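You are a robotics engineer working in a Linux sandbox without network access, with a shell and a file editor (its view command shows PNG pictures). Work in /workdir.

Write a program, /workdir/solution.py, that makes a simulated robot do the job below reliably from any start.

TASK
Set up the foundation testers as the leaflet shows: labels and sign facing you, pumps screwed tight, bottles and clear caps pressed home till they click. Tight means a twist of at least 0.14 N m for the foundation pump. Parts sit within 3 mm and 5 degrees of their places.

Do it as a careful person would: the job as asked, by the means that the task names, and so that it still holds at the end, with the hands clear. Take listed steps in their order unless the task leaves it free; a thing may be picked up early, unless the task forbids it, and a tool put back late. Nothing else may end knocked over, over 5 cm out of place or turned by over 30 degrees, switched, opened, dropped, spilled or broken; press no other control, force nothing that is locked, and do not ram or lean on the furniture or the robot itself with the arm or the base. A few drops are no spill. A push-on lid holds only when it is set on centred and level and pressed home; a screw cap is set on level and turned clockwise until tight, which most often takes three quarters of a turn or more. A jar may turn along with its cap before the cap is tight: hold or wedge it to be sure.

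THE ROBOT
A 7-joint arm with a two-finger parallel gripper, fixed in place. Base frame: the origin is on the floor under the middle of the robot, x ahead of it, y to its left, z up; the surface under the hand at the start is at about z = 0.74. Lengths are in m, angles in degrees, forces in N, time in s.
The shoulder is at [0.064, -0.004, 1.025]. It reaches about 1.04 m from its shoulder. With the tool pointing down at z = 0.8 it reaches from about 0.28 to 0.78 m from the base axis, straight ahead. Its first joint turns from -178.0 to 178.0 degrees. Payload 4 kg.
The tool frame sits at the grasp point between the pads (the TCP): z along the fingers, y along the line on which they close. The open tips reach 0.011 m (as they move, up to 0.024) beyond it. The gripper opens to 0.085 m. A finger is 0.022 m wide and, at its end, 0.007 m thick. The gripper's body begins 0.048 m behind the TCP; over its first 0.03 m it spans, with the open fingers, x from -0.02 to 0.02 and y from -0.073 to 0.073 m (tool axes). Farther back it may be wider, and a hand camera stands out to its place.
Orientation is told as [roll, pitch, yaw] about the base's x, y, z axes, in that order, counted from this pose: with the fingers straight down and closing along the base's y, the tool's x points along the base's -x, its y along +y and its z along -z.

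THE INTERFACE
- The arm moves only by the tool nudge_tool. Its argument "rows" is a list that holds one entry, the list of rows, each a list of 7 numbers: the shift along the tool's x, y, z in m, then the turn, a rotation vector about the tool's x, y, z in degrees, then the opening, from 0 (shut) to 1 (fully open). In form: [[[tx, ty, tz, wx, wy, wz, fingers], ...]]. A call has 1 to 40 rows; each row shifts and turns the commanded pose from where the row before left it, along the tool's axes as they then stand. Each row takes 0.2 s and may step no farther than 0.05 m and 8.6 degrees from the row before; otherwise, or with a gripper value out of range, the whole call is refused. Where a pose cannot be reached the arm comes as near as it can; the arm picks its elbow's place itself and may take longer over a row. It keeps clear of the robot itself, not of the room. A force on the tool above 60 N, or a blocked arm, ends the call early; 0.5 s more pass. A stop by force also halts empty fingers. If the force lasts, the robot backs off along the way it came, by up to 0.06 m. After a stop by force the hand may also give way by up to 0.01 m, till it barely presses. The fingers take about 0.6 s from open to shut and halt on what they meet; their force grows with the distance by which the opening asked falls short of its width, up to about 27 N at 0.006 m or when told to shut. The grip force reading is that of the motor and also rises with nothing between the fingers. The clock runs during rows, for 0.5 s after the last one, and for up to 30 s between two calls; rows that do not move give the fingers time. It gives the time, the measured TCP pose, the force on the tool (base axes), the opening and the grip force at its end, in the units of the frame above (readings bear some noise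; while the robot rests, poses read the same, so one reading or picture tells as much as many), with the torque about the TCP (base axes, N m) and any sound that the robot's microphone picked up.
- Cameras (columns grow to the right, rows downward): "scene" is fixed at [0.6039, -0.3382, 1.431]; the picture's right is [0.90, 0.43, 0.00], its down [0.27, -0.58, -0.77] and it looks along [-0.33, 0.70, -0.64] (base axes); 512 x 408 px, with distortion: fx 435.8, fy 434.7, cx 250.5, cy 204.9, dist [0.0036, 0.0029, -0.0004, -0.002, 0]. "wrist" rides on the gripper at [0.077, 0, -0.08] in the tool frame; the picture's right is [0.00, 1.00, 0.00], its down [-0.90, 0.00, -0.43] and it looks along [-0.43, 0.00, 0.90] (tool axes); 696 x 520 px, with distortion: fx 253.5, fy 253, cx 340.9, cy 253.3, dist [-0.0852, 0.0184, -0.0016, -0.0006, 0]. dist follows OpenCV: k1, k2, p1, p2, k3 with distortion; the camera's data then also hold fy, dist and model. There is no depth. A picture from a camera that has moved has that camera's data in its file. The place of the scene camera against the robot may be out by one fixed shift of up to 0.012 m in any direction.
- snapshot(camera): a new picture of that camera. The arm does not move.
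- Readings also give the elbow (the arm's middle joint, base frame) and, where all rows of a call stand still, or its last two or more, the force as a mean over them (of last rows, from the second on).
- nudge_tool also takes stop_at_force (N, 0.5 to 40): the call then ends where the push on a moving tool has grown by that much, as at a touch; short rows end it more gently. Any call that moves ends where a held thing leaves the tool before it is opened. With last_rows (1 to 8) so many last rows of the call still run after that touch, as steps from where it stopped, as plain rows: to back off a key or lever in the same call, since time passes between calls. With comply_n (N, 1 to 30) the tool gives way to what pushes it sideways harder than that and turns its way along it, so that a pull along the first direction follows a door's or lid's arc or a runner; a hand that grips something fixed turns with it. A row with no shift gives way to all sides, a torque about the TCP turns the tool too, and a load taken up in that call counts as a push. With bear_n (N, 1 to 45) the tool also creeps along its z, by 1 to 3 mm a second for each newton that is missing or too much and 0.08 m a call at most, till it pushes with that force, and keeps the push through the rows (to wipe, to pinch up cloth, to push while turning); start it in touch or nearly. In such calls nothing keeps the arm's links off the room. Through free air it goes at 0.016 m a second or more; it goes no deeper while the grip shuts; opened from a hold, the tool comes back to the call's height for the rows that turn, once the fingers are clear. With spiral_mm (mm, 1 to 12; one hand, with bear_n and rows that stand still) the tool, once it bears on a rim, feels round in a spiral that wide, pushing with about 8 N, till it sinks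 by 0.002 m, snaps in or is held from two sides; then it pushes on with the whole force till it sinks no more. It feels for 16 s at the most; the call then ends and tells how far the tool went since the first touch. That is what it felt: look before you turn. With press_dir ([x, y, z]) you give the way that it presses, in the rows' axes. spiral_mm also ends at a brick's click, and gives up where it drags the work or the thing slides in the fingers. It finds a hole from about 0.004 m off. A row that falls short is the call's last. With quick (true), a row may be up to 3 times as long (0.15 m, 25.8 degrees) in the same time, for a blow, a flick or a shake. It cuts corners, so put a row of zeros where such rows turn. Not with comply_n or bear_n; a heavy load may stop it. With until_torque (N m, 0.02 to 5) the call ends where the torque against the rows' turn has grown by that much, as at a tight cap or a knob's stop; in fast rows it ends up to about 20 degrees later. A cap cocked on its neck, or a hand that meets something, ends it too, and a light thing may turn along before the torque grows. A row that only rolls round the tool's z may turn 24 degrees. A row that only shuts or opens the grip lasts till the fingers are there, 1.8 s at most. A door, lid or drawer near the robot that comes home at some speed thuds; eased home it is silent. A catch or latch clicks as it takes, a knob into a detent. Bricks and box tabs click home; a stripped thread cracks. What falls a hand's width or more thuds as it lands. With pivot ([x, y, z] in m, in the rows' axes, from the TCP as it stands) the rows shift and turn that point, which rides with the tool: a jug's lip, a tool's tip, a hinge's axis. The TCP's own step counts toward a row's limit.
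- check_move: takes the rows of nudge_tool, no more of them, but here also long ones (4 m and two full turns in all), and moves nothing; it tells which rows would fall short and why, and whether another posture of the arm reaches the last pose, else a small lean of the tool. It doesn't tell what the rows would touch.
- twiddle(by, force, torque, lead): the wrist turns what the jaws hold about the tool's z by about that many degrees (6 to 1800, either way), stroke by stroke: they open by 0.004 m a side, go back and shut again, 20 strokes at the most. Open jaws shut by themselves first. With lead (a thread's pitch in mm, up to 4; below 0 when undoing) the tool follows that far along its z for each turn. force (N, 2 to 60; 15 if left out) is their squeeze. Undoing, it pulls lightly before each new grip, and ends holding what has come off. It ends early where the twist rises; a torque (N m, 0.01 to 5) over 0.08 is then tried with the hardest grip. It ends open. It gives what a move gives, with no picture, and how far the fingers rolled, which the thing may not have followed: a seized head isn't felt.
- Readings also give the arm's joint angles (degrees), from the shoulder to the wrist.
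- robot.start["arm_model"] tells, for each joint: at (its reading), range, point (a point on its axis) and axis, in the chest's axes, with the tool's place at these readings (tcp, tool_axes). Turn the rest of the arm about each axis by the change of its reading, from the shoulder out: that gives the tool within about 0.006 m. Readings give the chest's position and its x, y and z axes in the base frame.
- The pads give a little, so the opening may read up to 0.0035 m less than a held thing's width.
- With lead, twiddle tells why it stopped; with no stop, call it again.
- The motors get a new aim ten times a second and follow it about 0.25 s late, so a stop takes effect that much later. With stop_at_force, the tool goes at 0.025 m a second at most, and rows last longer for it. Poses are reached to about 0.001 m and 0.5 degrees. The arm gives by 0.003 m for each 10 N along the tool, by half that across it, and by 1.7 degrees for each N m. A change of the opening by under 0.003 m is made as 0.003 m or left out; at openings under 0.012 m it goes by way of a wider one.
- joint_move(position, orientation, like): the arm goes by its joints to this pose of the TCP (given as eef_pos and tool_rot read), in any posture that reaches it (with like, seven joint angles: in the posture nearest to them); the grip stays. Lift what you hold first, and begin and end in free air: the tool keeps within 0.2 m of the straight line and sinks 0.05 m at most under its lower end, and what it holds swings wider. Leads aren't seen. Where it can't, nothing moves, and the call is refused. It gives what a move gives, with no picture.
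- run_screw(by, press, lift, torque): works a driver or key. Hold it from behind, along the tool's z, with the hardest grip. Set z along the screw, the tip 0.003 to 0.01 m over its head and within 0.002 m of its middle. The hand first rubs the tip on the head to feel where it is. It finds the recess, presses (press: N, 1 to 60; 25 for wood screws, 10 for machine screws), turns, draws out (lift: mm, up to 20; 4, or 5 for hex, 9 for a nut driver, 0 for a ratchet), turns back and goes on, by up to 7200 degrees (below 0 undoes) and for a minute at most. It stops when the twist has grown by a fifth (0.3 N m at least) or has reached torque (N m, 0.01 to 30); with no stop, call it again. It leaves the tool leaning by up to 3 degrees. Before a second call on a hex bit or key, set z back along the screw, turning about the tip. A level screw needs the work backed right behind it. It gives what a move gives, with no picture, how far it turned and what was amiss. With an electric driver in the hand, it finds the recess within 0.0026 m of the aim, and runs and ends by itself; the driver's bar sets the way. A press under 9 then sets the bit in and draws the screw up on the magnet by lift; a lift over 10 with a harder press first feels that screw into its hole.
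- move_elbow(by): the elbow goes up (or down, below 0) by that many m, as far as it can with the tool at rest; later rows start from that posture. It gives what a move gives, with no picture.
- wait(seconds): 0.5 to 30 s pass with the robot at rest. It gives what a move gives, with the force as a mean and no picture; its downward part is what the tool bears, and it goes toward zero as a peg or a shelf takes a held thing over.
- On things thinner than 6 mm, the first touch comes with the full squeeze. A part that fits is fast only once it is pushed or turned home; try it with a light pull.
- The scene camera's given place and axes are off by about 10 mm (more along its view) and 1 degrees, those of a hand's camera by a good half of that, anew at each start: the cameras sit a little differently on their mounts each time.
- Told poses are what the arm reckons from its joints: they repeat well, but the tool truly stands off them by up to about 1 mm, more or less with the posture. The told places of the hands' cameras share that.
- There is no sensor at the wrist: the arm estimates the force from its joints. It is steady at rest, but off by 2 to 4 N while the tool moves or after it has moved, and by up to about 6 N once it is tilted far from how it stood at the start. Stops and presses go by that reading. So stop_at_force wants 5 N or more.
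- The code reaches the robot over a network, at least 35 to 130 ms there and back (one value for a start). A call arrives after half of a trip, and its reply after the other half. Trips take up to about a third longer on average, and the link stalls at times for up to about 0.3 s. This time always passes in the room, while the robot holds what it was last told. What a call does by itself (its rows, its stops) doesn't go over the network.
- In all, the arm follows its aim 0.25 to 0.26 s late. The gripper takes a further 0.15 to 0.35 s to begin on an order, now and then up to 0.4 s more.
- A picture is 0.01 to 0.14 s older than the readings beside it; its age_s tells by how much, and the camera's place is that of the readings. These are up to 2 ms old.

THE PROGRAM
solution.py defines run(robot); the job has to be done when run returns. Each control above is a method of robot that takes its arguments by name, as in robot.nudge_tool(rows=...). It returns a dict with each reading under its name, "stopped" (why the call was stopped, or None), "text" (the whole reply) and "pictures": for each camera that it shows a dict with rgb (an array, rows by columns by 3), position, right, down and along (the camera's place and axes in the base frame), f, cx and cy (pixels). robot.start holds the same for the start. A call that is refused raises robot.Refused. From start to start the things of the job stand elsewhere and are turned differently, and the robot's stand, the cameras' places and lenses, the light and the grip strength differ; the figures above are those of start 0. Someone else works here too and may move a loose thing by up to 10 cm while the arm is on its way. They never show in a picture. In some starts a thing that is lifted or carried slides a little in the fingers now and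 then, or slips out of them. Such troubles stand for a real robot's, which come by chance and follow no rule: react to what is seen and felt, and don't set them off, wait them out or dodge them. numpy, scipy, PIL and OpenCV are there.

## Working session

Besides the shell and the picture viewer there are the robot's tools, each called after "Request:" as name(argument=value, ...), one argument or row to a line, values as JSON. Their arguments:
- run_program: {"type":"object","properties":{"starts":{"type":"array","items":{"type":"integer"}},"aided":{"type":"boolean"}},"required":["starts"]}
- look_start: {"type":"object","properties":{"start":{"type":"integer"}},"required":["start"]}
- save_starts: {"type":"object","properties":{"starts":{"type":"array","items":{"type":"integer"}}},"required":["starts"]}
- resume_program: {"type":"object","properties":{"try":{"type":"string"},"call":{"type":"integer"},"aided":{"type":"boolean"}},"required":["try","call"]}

Start 0 reads:
t: 0.0
eef_pos: [0.3547, 0.2924, 0.9918]
tool_rot: [0.0, 0.0, 0.0]
contact_force: [0.0, 0.0, 0.0]
wrist_torque: [0.0, 0.0, 0.0]
width: 0.0852
gripper_force: 0.2
joint angles: [42.4, 17.6, -2.9, 95.8, 0.9, 66.6, 134.5]
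elbow: [0.1569, 0.0818, 1.426]
chest position: [0.0001, -0.0, 1.0249]
chest axes: [[1.0, 0.0, 0.0], [0.0, 1.0, 0.0], [0.0, 0.0, 1.0]]
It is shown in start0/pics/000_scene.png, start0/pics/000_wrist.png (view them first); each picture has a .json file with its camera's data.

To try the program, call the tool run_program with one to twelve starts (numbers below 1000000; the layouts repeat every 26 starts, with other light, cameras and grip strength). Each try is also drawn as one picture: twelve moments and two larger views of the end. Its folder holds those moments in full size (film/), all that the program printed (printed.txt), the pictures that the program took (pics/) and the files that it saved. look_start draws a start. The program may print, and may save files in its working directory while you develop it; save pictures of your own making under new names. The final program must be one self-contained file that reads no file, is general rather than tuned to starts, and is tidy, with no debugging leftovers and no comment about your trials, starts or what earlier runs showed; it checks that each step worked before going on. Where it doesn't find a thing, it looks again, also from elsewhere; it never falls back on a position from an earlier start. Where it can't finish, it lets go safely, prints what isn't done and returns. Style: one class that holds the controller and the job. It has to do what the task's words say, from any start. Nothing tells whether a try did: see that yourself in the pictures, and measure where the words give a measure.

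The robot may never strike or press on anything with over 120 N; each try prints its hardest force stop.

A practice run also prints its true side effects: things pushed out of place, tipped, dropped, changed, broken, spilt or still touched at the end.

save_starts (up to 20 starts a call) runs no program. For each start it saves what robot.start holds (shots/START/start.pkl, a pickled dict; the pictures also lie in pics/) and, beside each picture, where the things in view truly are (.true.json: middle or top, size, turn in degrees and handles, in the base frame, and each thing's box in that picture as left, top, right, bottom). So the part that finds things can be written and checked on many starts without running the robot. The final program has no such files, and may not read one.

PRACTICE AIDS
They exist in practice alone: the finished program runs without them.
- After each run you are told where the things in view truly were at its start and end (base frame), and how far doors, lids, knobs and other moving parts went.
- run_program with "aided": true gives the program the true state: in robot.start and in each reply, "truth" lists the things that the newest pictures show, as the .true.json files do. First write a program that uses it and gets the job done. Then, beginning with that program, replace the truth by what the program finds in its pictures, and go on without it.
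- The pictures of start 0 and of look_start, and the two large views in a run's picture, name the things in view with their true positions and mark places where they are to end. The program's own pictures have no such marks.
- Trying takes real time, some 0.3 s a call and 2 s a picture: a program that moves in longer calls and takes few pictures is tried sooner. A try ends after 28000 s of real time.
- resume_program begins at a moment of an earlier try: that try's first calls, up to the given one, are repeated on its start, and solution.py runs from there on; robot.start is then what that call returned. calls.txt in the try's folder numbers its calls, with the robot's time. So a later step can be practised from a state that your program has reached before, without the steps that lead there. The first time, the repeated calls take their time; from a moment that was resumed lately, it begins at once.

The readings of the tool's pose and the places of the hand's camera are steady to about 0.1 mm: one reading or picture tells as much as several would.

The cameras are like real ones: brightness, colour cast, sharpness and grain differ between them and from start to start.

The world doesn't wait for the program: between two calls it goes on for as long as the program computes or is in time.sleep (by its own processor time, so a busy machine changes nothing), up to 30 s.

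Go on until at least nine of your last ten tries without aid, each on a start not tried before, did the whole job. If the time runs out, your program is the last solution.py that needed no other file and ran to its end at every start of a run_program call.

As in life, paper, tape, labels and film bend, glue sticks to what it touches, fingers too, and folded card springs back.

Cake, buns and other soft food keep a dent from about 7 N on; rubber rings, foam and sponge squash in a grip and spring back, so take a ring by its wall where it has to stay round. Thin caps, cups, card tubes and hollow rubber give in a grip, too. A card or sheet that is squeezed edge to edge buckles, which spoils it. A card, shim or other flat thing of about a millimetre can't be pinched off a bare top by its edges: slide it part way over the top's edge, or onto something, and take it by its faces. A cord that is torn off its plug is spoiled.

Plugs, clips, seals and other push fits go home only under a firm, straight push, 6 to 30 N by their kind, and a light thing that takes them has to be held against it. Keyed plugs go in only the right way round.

```bash
cd /workdir && ls -laR . | head -50 && cat start0/pics/*.json && nproc && free -g && python3 -c "import cv2, numpy, scipy; print(cv2.__version__, numpy.__version__, scipy.__version__)"
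```

```text
.:
total 16
drwxr-xr-x  4 agent agent 4096 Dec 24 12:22 .
drwxr-xr-x 22 root  root  4096 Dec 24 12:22 ..
drwxr-xr-x  2 agent agent 4096 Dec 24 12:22 pics
drwxr-xr-x  3 agent agent 4096 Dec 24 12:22 start0

./pics:
total 8
drwxr-xr-x 2 agent agent 4096 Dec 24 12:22 .
drwxr-xr-x 4 agent agent 4096 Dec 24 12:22 ..

./start0:
total 12
drwxr-xr-x 3 agent agent 4096 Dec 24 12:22 .
drwxr-xr-x 4 agent agent 4096 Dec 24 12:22 ..
drwxr-xr-x 2 agent agent 4096 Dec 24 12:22 pics

./start0/pics:
total 792
drwxr-xr-x 2 agent agent   4096 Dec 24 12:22 .
drwxr-xr-x 3 agent agent   4096 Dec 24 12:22 ..
-rw-r--r-- 1 agent agent    273 Jan  1  1970 000_scene.json
-rw-r--r-- 1 agent agent 299899 Jan  1  1970 000_scene.png
-rw-r--r-- 1 agent agent    274 Jan  1  1970 000_wrist.json
-rw-r--r-- 1 agent agent 491489 Jan  1  1970 000_wrist.png
{"position": [0.6039, -0.3382, 1.431], "right": [0.9042, 0.4272, 0.0], "down": [0.2719, -0.5755, -0.7713], "along": [-0.3295, 0.6974, -0.6364], "f": 435.8, "cx": 250.5, "cy": 204.9, "fy": 434.7, "dist": [0.0036, 0.0029, -0.0004, -0.002, 0], "model": "radial", "age_s": 0.1}{"position": [0.2775, 0.2924, 1.0717], "right": [0.0003, 1.0, 0.001], "down": [0.9029, -0.0006, 0.4298], "along": [0.4298, 0.0007, -0.9029], "f": 253.5, "cx": 340.9, "cy": 253.3, "fy": 253.0, "dist": [-0.0852, 0.0184, -0.0016, -0.0006, 0], "model": "radial", "age_s": 0.044}2
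               total        used        free      shared  buff/cache   available
Mem:               3           0           3           0           0           3
Swap:              0           0           0
4.12.0 2.3.5 1.16.1
```

View /workdir/start0/pics/000_scene.png

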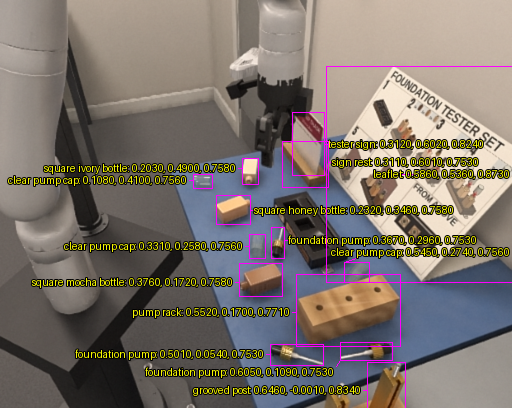

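View /workdir/start0/pics/000_wrist.png

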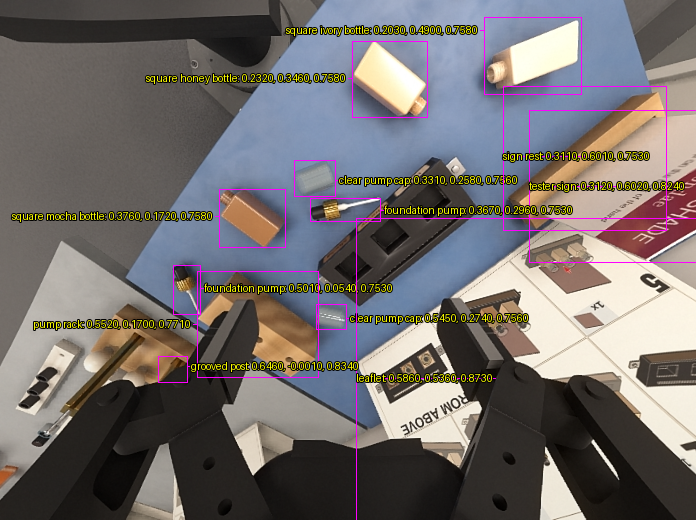

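Request:
save_starts(
  starts=[0,1,2,3,4,5,6,7,8,9,10,11,12],
)

```text
shots/0: start.pkl, pics/000_scene.true.json, pics/000_wrist.true.json
shots/1: start.pkl, pics/000_scene.true.json, pics/000_wrist.true.json
shots/2: start.pkl, pics/000_scene.true.json, pics/000_wrist.true.json
shots/3: start.pkl, pics/000_scene.true.json, pics/000_wrist.true.json
shots/4: start.pkl, pics/000_scene.true.json, pics/000_wrist.true.json
shots/5: start.pkl, pics/000_scene.true.json, pics/000_wrist.true.json
shots/6: start.pkl, pics/000_scene.true.json, pics/000_wrist.true.json
shots/7: start.pkl, pics/000_scene.true.json, pics/000_wrist.true.json
shots/8: start.pkl, pics/000_scene.true.json, pics/000_wrist.true.json
shots/9: start.pkl, pics/000_scene.true.json, pics/000_wrist.true.json
shots/10: start.pkl, pics/000_scene.true.json, pics/000_wrist.true.json
shots/11: start.pkl, pics/000_scene.true.json, pics/000_wrist.true.json
shots/12: start.pkl, pics/000_scene.true.json, pics/000_wrist.true.json
```

Request:
look_start(
  start=1,
)

```text
t: 0.0
eef_pos: [0.4647, -0.1042, 1.0644]
tool_rot: [0.0, 0.0, -0.1]
contact_force: [0.0, 0.0, 0.0]
wrist_torque: [0.0, 0.0, 0.0]
width: 0.0851
gripper_force: 0.1
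joint angles: [10.2, 16.1, 33.6, 86.4, -8.9, 80.3, -156.3]
elbow: [0.1789, 0.015, 1.428]
chest position: [0.0, -0.0001, 1.025]
chest axes: [[1.0, 0.0004, 0.0], [-0.0004, 1.0, 0.0], [0.0, 0.0, 1.0]]
pictures: runs/002_start1/pics/000_scene.png, runs/002_start1/pics/000_wrist.png
```

```bash
cd /workdir && ls -R shots/0 runs; cat shots/0/pics/000_scene.true.json; echo; cat shots/0/pics/000_wrist.true.json; python3 -c "
import pickle
d=pickle.load(open('shots/0/start.pkl','rb'))
for k,v in d.items():
    if k=='pictures':
        for c,p in v.items(): print(c,{a:(b if a!='rgb' else b.shape) for a,b in p.items()})
    else: print(k,':',v)
"
```

```text
runs:
002_start1

runs/002_start1:
pics

runs/002_start1/pics:
000_scene.json
000_scene.png
000_wrist.json
000_wrist.png

shots/0:
pics
start.pkl

shots/0/pics:
000_scene.json
000_scene.png
000_scene.true.json
000_wrist.json
000_wrist.png
000_wrist.true.json
{"time_s": 0.0, "things": [{"name": "tester sign", "centre": [0.312, 0.602, 0.824], "size": [0.16, 0.003, 0.16], "yaw": -45.0, "tilt": 1, "foot_top_z": [0.744, 0.904], "box": [292, 112, 324, 175]}, {"name": "square ivory bottle", "centre": [0.203, 0.49, 0.758], "size": [0.036, 0.036, 0.081], "yaw": -69.0, "tilt": 90, "foot_top_z": [0.74, 0.776], "box": [242, 158, 258, 184]}, {"name": "foundation pump", "centre": [0.501, 0.054, 0.753], "size": [0.026, 0.026, 0.09], "yaw": -84.0, "tilt": 90, "foot_top_z": [0.737, 0.768], "box": [270, 344, 323, 365]}, {"name": "clear pump cap", "centre": [0.331, 0.258, 0.756], "size": [0.032, 0.032, 0.041], "yaw": 110.0, "tilt": 90, "foot_top_z": [0.74, 0.772], "box": [249, 234, 265, 258]}, {"name": "square honey bottle", "centre": [0.232, 0.346, 0.758], "size": [0.036, 0.036, 0.081], "yaw": 57.0, "tilt": 90, "foot_top_z": [0.74, 0.776], "box":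 [216, 195, 250, 224]}, {"name": "foundation pump", "centre": [0.367, 0.296, 0.753], "size": [0.026, 0.026, 0.09], "yaw": 13.0, "tilt": 90, "foot_top_z": [0.737, 0.768], "box": [271, 227, 284, 258]}, {"name": "clear pump cap", "centre": [0.108, 0.41, 0.756], "size": [0.032, 0.032, 0.041], "yaw": -159.0, "tilt": 90, "foot_top_z": [0.74, 0.772], "box": [193, 174, 212, 188]}, {"name": "square mocha bottle", "centre": [0.376, 0.172, 0.758], "size": [0.036, 0.036, 0.081], "yaw": -132.0, "tilt": 90, "foot_top_z": [0.74, 0.776], "box": [239, 263, 282, 296]}, {"name": "foundation pump", "centre": [0.605, 0.109, 0.753], "size": [0.026, 0.026, 0.09], "yaw": -54.0, "tilt": 90, "foot_top_z": [0.737, 0.768], "box": [340, 342, 392, 360]}, {"name": "clear pump cap", "centre": [0.545, 0.274, 0.756], "size": [0.032, 0.032, 0.041], "yaw": -104.0, "tilt": 90, "foot_top_z": [0.74, 0.772], "box": [344, 262, 369, 282]}, {"name": "pump rack", "centre": [0.552, 0.17, 0.771], "size": [0.06, 0.17, 0.062], "yaw": -45.0, "tilt": 0, "foot_top_z": [0.74, 0.802], "box": [296, 274, 400, 346]}, {"name": "leaflet", "centre": [0.586, 0.536, 0.873], "size": [0.42, 0.193, 0.265], "yaw": -45.0, "tilt": 0, "foot_top_z": [0.74, 1.005], "box": [326, 66, 514, 282]}, {"name": "sign rest", "centre": [0.311, 0.601, 0.753], "size": [0.18, 0.052, 0.026], "yaw": -45.0, "tilt": 0, "foot_top_z": [0.74, 0.766], "box": [282, 141, 328, 187]}, {"name": "grooved post", "centre": [0.646, -0.001, 0.834], "size": [0.024, 0.018, 0.177], "yaw": -45.0, "tilt": 0, "foot_top_z": [0.746, 0.923], "box": [367, 362, 405, 416]}]}
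{"time_s": 0.0, "things": [{"name": "tester sign", "centre": [0.312, 0.602, 0.824], "size": [0.16, 0.003, 0.16], "yaw": -45.0, "tilt": 1, "foot_top_z": [0.744, 0.904], "box": [529, 110, 708, 262]}, {"name": "square ivory bottle", "centre": [0.203, 0.49, 0.758], "size": [0.036, 0.036, 0.081], "yaw": -69.0, "tilt": 90, "foot_top_z": [0.74, 0.776], "box": [484, 17, 581, 94]}, {"name": "foundation pump", "centre": [0.501, 0.054, 0.753], "size": [0.026, 0.026, 0.09], "yaw": -84.0, "tilt": 90, "foot_top_z": [0.737, 0.768], "box": [173, 265, 200, 314]}, {"name": "clear pump cap", "centre": [0.331, 0.258, 0.756], "size": [0.032, 0.032, 0.041], "yaw": 110.0, "tilt": 90, "foot_top_z": [0.74, 0.772], "box": [294, 160, 335, 196]}, {"name": "square honey bottle", "centre": [0.232, 0.346, 0.758], "size": [0.036, 0.036, 0.081], "yaw": 57.0, "tilt": 90, "foot_top_z": [0.74, 0.776], "box": [352, 41, 427, 117]}, {"name": "foundation pump", "centre": [0.367, 0.296, 0.753], "size": [0.026, 0.026, 0.09], "yaw": 13.0, "tilt": 90, "foot_top_z": [0.737, 0.768], "box": [310, 198, 380, 221]}, {"name": "clear pump cap", "centre": [0.108, 0.41, 0.756], "size": [0.032, 0.032, 0.041], "yaw": -159.0, "tilt": 90, "foot_top_z": [0.74, 0.772]}, {"name": "square mocha bottle", "centre": [0.376, 0.172, 0.758], "size": [0.036, 0.036, 0.081], "yaw": -132.0, "tilt": 90, "foot_top_z": [0.74, 0.776], "box": [219, 189, 285, 247]}, {"name": "foundation pump", "centre": [0.605, 0.109, 0.753], "size": [0.026, 0.026, 0.09], "yaw": -54.0, "tilt": 90, "foot_top_z": [0.737, 0.768]}, {"name": "clear pump cap", "centre": [0.545, 0.274, 0.756], "size": [0.032, 0.032, 0.041], "yaw": -104.0, "tilt": 90, "foot_top_z": [0.74, 0.772], "box": [316, 304, 346, 329]}, {"name": "pump rack", "centre": [0.552, 0.17, 0.771], "size": [0.06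, 0.17, 0.062], "yaw": -45.0, "tilt": 0, "foot_top_z": [0.74, 0.802], "box": [197, 271, 318, 377]}, {"name": "leaflet", "centre": [0.586, 0.536, 0.873], "size": [0.42, 0.193, 0.265], "yaw": -45.0, "tilt": 0, "foot_top_z": [0.74, 1.005], "box": [356, 218, 723, 535]}, {"name": "sign rest", "centre": [0.311, 0.601, 0.753], "size": [0.18, 0.052, 0.026], "yaw": -45.0, "tilt": 0, "foot_top_z": [0.74, 0.766], "box": [503, 86, 666, 230]}, {"name": "grooved post", "centre": [0.646, -0.001, 0.834], "size": [0.024, 0.018, 0.177], "yaw": -45.0, "tilt": 0, "foot_top_z": [0.746, 0.923], "box": [158, 356, 187, 382]}]}stopped : None
text : t: 0.0
eef_pos: [0.3547, 0.2924, 0.9918]
tool_rot: [0.0, 0.0, 0.0]
contact_force: [0.0, 0.0, 0.0]
wrist_torque: [0.0, 0.0, 0.0]
width: 0.0852
gripper_force: 0.2
joint angles: [42.4, 17.6, -2.9, 95.8, 0.9, 66.6, 134.5]
elbow: [0.1569, 0.0818, 1.426]
chest position: [0.0001, -0.0, 1.0249]
chest axes: [[1.0, 0.0, 0.0], [0.0, 1.0, 0.0], [0.0, 0.0, 1.0]]
t : 0.0
eef_pos : [0.3547, 0.2924, 0.9918]
tool_rot : [0.0, 0.0, 0.0]
contact_force : [0.0, 0.0, 0.0]
wrist_torque : [0.0, 0.0, 0.0]
width : 0.0852
gripper_force : 0.2
joint angles : [42.4, 17.6, -2.9, 95.8, 0.9, 66.6, 134.5]
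elbow : [0.1569, 0.0818, 1.426]
chest position : [0.0001, -0.0, 1.0249]
chest axes : [[1.0, 0.0, 0.0], [0.0, 1.0, 0.0], [0.0, 0.0, 1.0]]
scene {'position': array([ 0.6039, -0.3382,  1.431 ]), 'right': array([0.9042, 0.4272, 0.    ]), 'down': array([ 0.2719, -0.5755, -0.7713]), 'along': array([-0.3295,  0.6974, -0.6364]), 'f': 435.8, 'cx': 250.5, 'cy': 204.9, 'fy': 434.7, 'dist': array([ 0.0036,  0.0029, -0.0004, -0.002 ,  0.    ]), 'model': 'radial', 'age_s': 0.1, 'rgb': (408, 512, 3)}
wrist {'position': array([0.2775, 0.2924, 1.0717]), 'right': array([3.e-04, 1.e+00, 1.e-03]), 'down': array([ 9.029e-01, -6.000e-04,  4.298e-01]), 'along': array([ 4.298e-01,  7.000e-04, -9.029e-01]), 'f': 253.5, 'cx': 340.9, 'cy': 253.3, 'fy': 253.0, 'dist': array([-0.0852,  0.0184, -0.0016, -0.0006,  0.    ]), 'model': 'radial', 'age_s': 0.044, 'rgb': (520, 696, 3)}
arm_model : {'at': [42.4, 17.61, -2.87, 95.81, 0.91, 66.59, 134.5], 'range': [[-175.0, 175.0], [-126.0, 126.0], [-175.0, 175.0], [2.0, 145.0], [-175.0, 175.0], [-117.0, 117.0], [-175.0, 175.0]], 'point': [[0.06, 0.0, -0.1284], [0.0636, -0.004, 0.0], [0.1149, 0.0343, 0.2005], [0.1574, 0.0817, 0.4011], [0.287, 0.2226, 0.3185], [0.355, 0.2921, 0.2764], [0.3548, 0.2923, 0.1089]], 'axis': [[0.0, 0.0, 1.0], [-0.6743, 0.7384, 0.0], [-0.2235, -0.2041, -0.9531], [-0.7087, 0.7053, 0.0151], [-0.6431, -0.6547, 0.3971], [-0.7132, 0.7009, 0.0005], [0.0003, -0.0005, 1.0]], 'slides': [False, False, False, False, False, False, False], 'tcp': [0.3548, 0.2924, -0.0331], 'tool_axes': [[-1.0, 0.0, 0.0003], [0.0, 1.0, 0.0005], [-0.0003, 0.0005, -1.0]]}
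```

View /workdir/runs/002_start1/pics/000_scene.png

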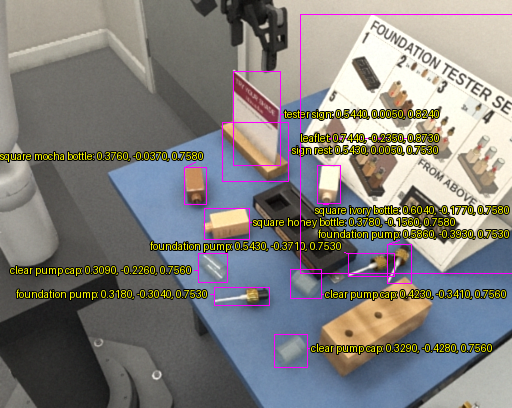

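View /workdir/runs/002_start1/pics/000_wrist.png

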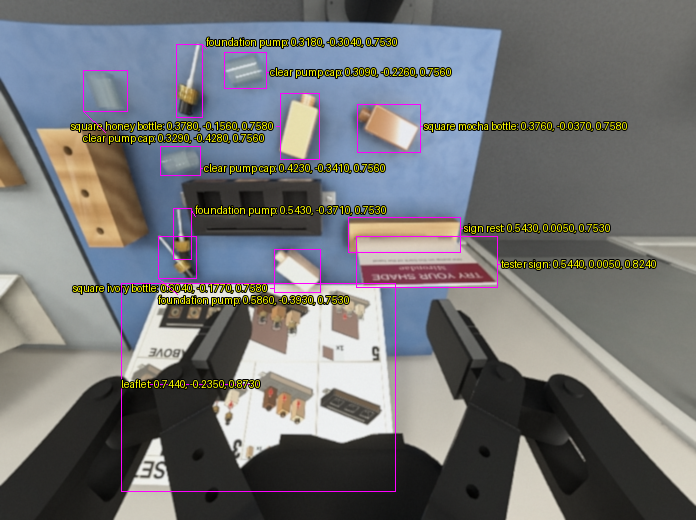

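Request:
save_starts(
  starts=[13,14,15,16,17,18,19,20,21,22,23,24,25],
)

```text
shots/13: start.pkl, pics/000_scene.true.json, pics/000_wrist.true.json
shots/14: start.pkl, pics/000_scene.true.json, pics/000_wrist.true.json
shots/15: start.pkl, pics/000_scene.true.json, pics/000_wrist.true.json
shots/16: start.pkl, pics/000_scene.true.json, pics/000_wrist.true.json
shots/17: start.pkl, pics/000_scene.true.json, pics/000_wrist.true.json
shots/18: start.pkl, pics/000_scene.true.json, pics/000_wrist.true.json
shots/19: start.pkl, pics/000_scene.true.json, pics/000_wrist.true.json
shots/20: start.pkl, pics/000_scene.true.json, pics/000_wrist.true.json
shots/21: start.pkl, pics/000_scene.true.json, pics/000_wrist.true.json
shots/22: start.pkl, pics/000_scene.true.json, pics/000_wrist.true.json
shots/23: start.pkl, pics/000_scene.true.json, pics/000_wrist.true.json
shots/24: start.pkl, pics/000_scene.true.json, pics/000_wrist.true.json
shots/25: start.pkl, pics/000_scene.true.json, pics/000_wrist.true.json
```

```bash
cd /workdir && mkdir -p v && cat > mont.py <<'E'
import pickle,cv2,numpy as np,sys
for cam,(w,h),n,c in (('scene',(512,408),12,4),('wrist',(696,520),9,3)):
    ims=[]
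    for s in range(26):
        d=pickle.load(open(f'shots/{s}/start.pkl','rb'))
        im=d['pictures'][cam]['rgb'][:,:,::-1].copy()
        cv2.putText(im,str(s),(5,25),0,0.8,(0,255,255),2)
        ims.append(im)
    for k in range(0,26,n):
        b=ims[k:k+n]
        while len(b)%c: b.append(np.zeros_like(b[0]))
        cv2.imwrite(f'v/m_{cam}_{k}.jpg',np.vstack([np.hstack(b[i:i+c]) for i in range(0,len(b),c)]))
E
python3 mont.py; ls v; python3 -c "
import pickle,json
for s in range(26):
    d=pickle.load(open(f'shots/{s}/start.pkl','rb'))
    T={}
    for c in ('scene','wrist'):
        for t in json.load(open(f'shots/{s}/pics/000_{c}.true.json'))['things']:
            T[(t['name'],tuple(t['centre']))]=t
    print(s,d['eef_pos'],d['tool_rot'],d['joint angles'],d['chest position'],len(T), [ (t['name'],t['centre'],t['yaw']) for t in T.values() if t['name'] in ('leaflet',)])
    names=set(t['name'] for t in T.values())
    print('    ',names-{'leaflet','tester sign','square ivory bottle','foundation pump','clear pump cap','square honey bottle','square mocha bottle','pump rack','sign rest'})
"
```

```text
m_scene_0.jpg
m_scene_12.jpg
m_scene_24.jpg
m_wrist_0.jpg
m_wrist_18.jpg
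m_wrist_9.jpg
0 [0.3547, 0.2924, 0.9918] [0.0, 0.0, 0.0] [42.4, 17.6, -2.9, 95.8, 0.9, 66.6, 134.5] [0.0001, -0.0, 1.0249] 14 [('leaflet', [0.586, 0.536, 0.873], -45.0)]
     {'grooved post'}
1 [0.4647, -0.1042, 1.0644] [0.0, 0.0, -0.1] [10.2, 16.1, 33.6, 86.4, -8.9, 80.3, -156.3] [0.0, -0.0001, 1.025] 12 [('leaflet', [0.744, -0.235, 0.873], -90.0)]
     set()
2 [0.4349, 0.1486, 1.0926] [0.0, 0.0, 0.0] [-21.7, 23.6, -65.2, 82.2, 21.3, 87.6, 137.5] [0.0003, 0.0001, 1.0248] 11 []
     set()
3 [0.2902, 0.3564, 1.0843] [-0.1, 0.0, 0.1] [58.4, 15.4, 2.0, 81.2, -0.5, 83.4, 123.6] [0.0001, -0.0001, 1.0247] 11 []
     set()
4 [0.1016, 0.4647, 1.0455] [-0.1, 0.2, -0.1] [86.3, 22.1, 2.6, 78.9, -1.2, 79.2, 96.2] [0.0, 0.0, 1.0249] 11 []
     set()
5 [0.5336, -0.1026, 1.0137] [0.0, 0.0, 0.0] [13.5, 28.8, 42.1, 80.7, -19.3, 77.8, -150.9] [-0.0001, -0.0001, 1.0248] 16 []
     {'globe bulb', 'grooved post', 'bulb and post rack'}
6 [0.5126, 0.1387, 1.0221] [0.0, 0.0, -0.1] [-11.4, 30.9, -47.5, 79.7, 22.7, 79.2, 143.7] [-0.0001, 0.0, 1.0248] 16 []
     {'globe bulb', 'grooved post', 'bulb and post rack'}
7 [0.1742, 0.3961, 1.0497] [0.0, 0.0, 0.1] [73.7, 14.7, -0.1, 88.7, 0.0, 76.6, 106.3] [-0.0001, -0.0001, 1.0249] 11 []
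     set()
8 [0.235, 0.3954, 1.0016] [0.0, 0.0, 0.1] [61.5, 19.4, -6.2, 91.4, 2.2, 69.3, 111.9] [-0.0001, -0.0002, 1.0249] 12 [('leaflet', [0.614, 0.505, 0.873], -44.0)]
     set()
9 [0.3168, 0.2967, 1.024] [0.0, 0.0, 0.0] [43.6, 13.3, -6.6, 95.6, 1.6, 71.3, 129.4] [0.0001, -0.0002, 1.0248] 11 []
     set()
10 [0.3968, 0.2321, 1.0949] [0.0, 0.0, 0.0] [14.9, 15.1, -26.2, 81.5, 6.6, 84.9, 139.0] [0.0, -0.0, 1.0247] 10 []
     set()
11 [0.0574, 0.3719, 1.0935] [0.0, 0.0, 0.0] [89.0, 8.2, -1.4, 88.8, 0.2, 83.0, 89.6] [-0.0001, 0.0, 1.0247] 10 []
     set()
12 [0.1416, 0.4369, 0.9936] [-0.1, 0.0, 0.0] [79.8, 21.2, 0.7, 90.1, -0.2, 68.8, 101.0] [0.0, -0.0001, 1.0249] 11 []
     set()
13 [0.4788, -0.0375, 1.0956] [0.0, -0.1, -0.1] [125.4, -41.7, 83.4, 81.8, 42.2, 100.4, 145.1] [0.0001, -0.0, 1.0249] 16 []
     {'globe bulb', 'grooved post', 'bulb and post rack'}
14 [0.4502, 0.0409, 1.051] [-0.1, -0.1, -0.1] [-38.6, 22.6, -63.6, 90.6, 20.6, 79.5, 152.9] [0.0001, 0.0001, 1.0247] 16 []
     {'globe bulb', 'grooved post', 'bulb and post rack'}
15 [0.4509, 0.0879, 1.034] [0.0, 0.1, 0.0] [-30.9, 25.4, -64.0, 91.5, 23.2, 77.9, 144.1] [0.0001, -0.0001, 1.0248] 13 []
     {'grooved post'}
16 [0.3981, -0.2313, 1.0953] [-0.1, -0.1, 0.0] [-16.9, 13.3, 23.3, 82.9, -5.3, 84.7, -140.0] [-0.0001, 0.0, 1.0247] 12 [('leaflet', [0.711, -0.344, 0.873], -91.0)]
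     set()
17 [0.4097, 0.1944, 1.0484] [0.0, 0.0, -0.1] [1.9, 16.3, -35.8, 90.2, 9.7, 76.6, 141.1] [0.0, 0.0002, 1.0249] 11 []
     set()
18 [0.2427, -0.3899, 1.0585] [0.1, 0.1, 0.1] [-65.4, 16.9, -0.5, 84.0, 0.2, 79.2, -114.9] [-0.0, -0.0001, 1.0247] 16 []
     {'globe bulb', 'grooved post', 'bulb and post rack'}
19 [0.4759, 0.2319, 0.9993] [0.0, 0.0, 0.0] [9.0, 28.5, -31.9, 82.3, 15.2, 73.5, 137.9] [-0.0001, 0.0001, 1.0249] 15 [('leaflet', [0.635, 0.494, 0.873], -45.0)]
     {'grooved post'}
20 [0.4756, -0.0782, 1.0086] [-0.1, 0.0, 0.2] [39.2, 37.2, 85.0, 94.1, -37.2, 83.6, -130.6] [0.0, -0.0001, 1.0247] 13 [('leaflet', [0.735, -0.149, 0.873], -90.0)]
     set()
21 [0.1402, 0.438, 0.9934] [0.0, 0.0, -0.1] [80.2, 21.2, 1.0, 90.1, -0.4, 68.7, 100.8] [0.0001, -0.0001, 1.0247] 11 []
     set()
22 [0.2811, 0.3644, 1.0117] [0.0, 0.0, -0.1] [56.7, 18.0, -2.5, 91.4, 0.8, 70.7, 120.5] [-0.0001, -0.0, 1.0247] 11 []
     set()
23 [0.2021, 0.4132, 1.0275] [0.0, 0.0, 0.0] [69.4, 18.7, -2.0, 87.3, 0.7, 74.0, 108.5] [0.0, -0.0, 1.0248] 11 []
     set()
24 [0.1521, 0.4476, 1.0474] [0.0, 0.0, 0.0] [78.4, 20.7, 0.3, 80.6, -0.1, 78.7, 101.9] [-0.0001, -0.0001, 1.0247] 11 []
     set()
25 [0.4204, 0.1888, 1.062] [0.0, 0.0, 0.0] [2.7, 16.5, -33.4, 87.0, 9.2, 79.2, 143.3] [0.0, -0.0, 1.0248] 10 []
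     set()
```

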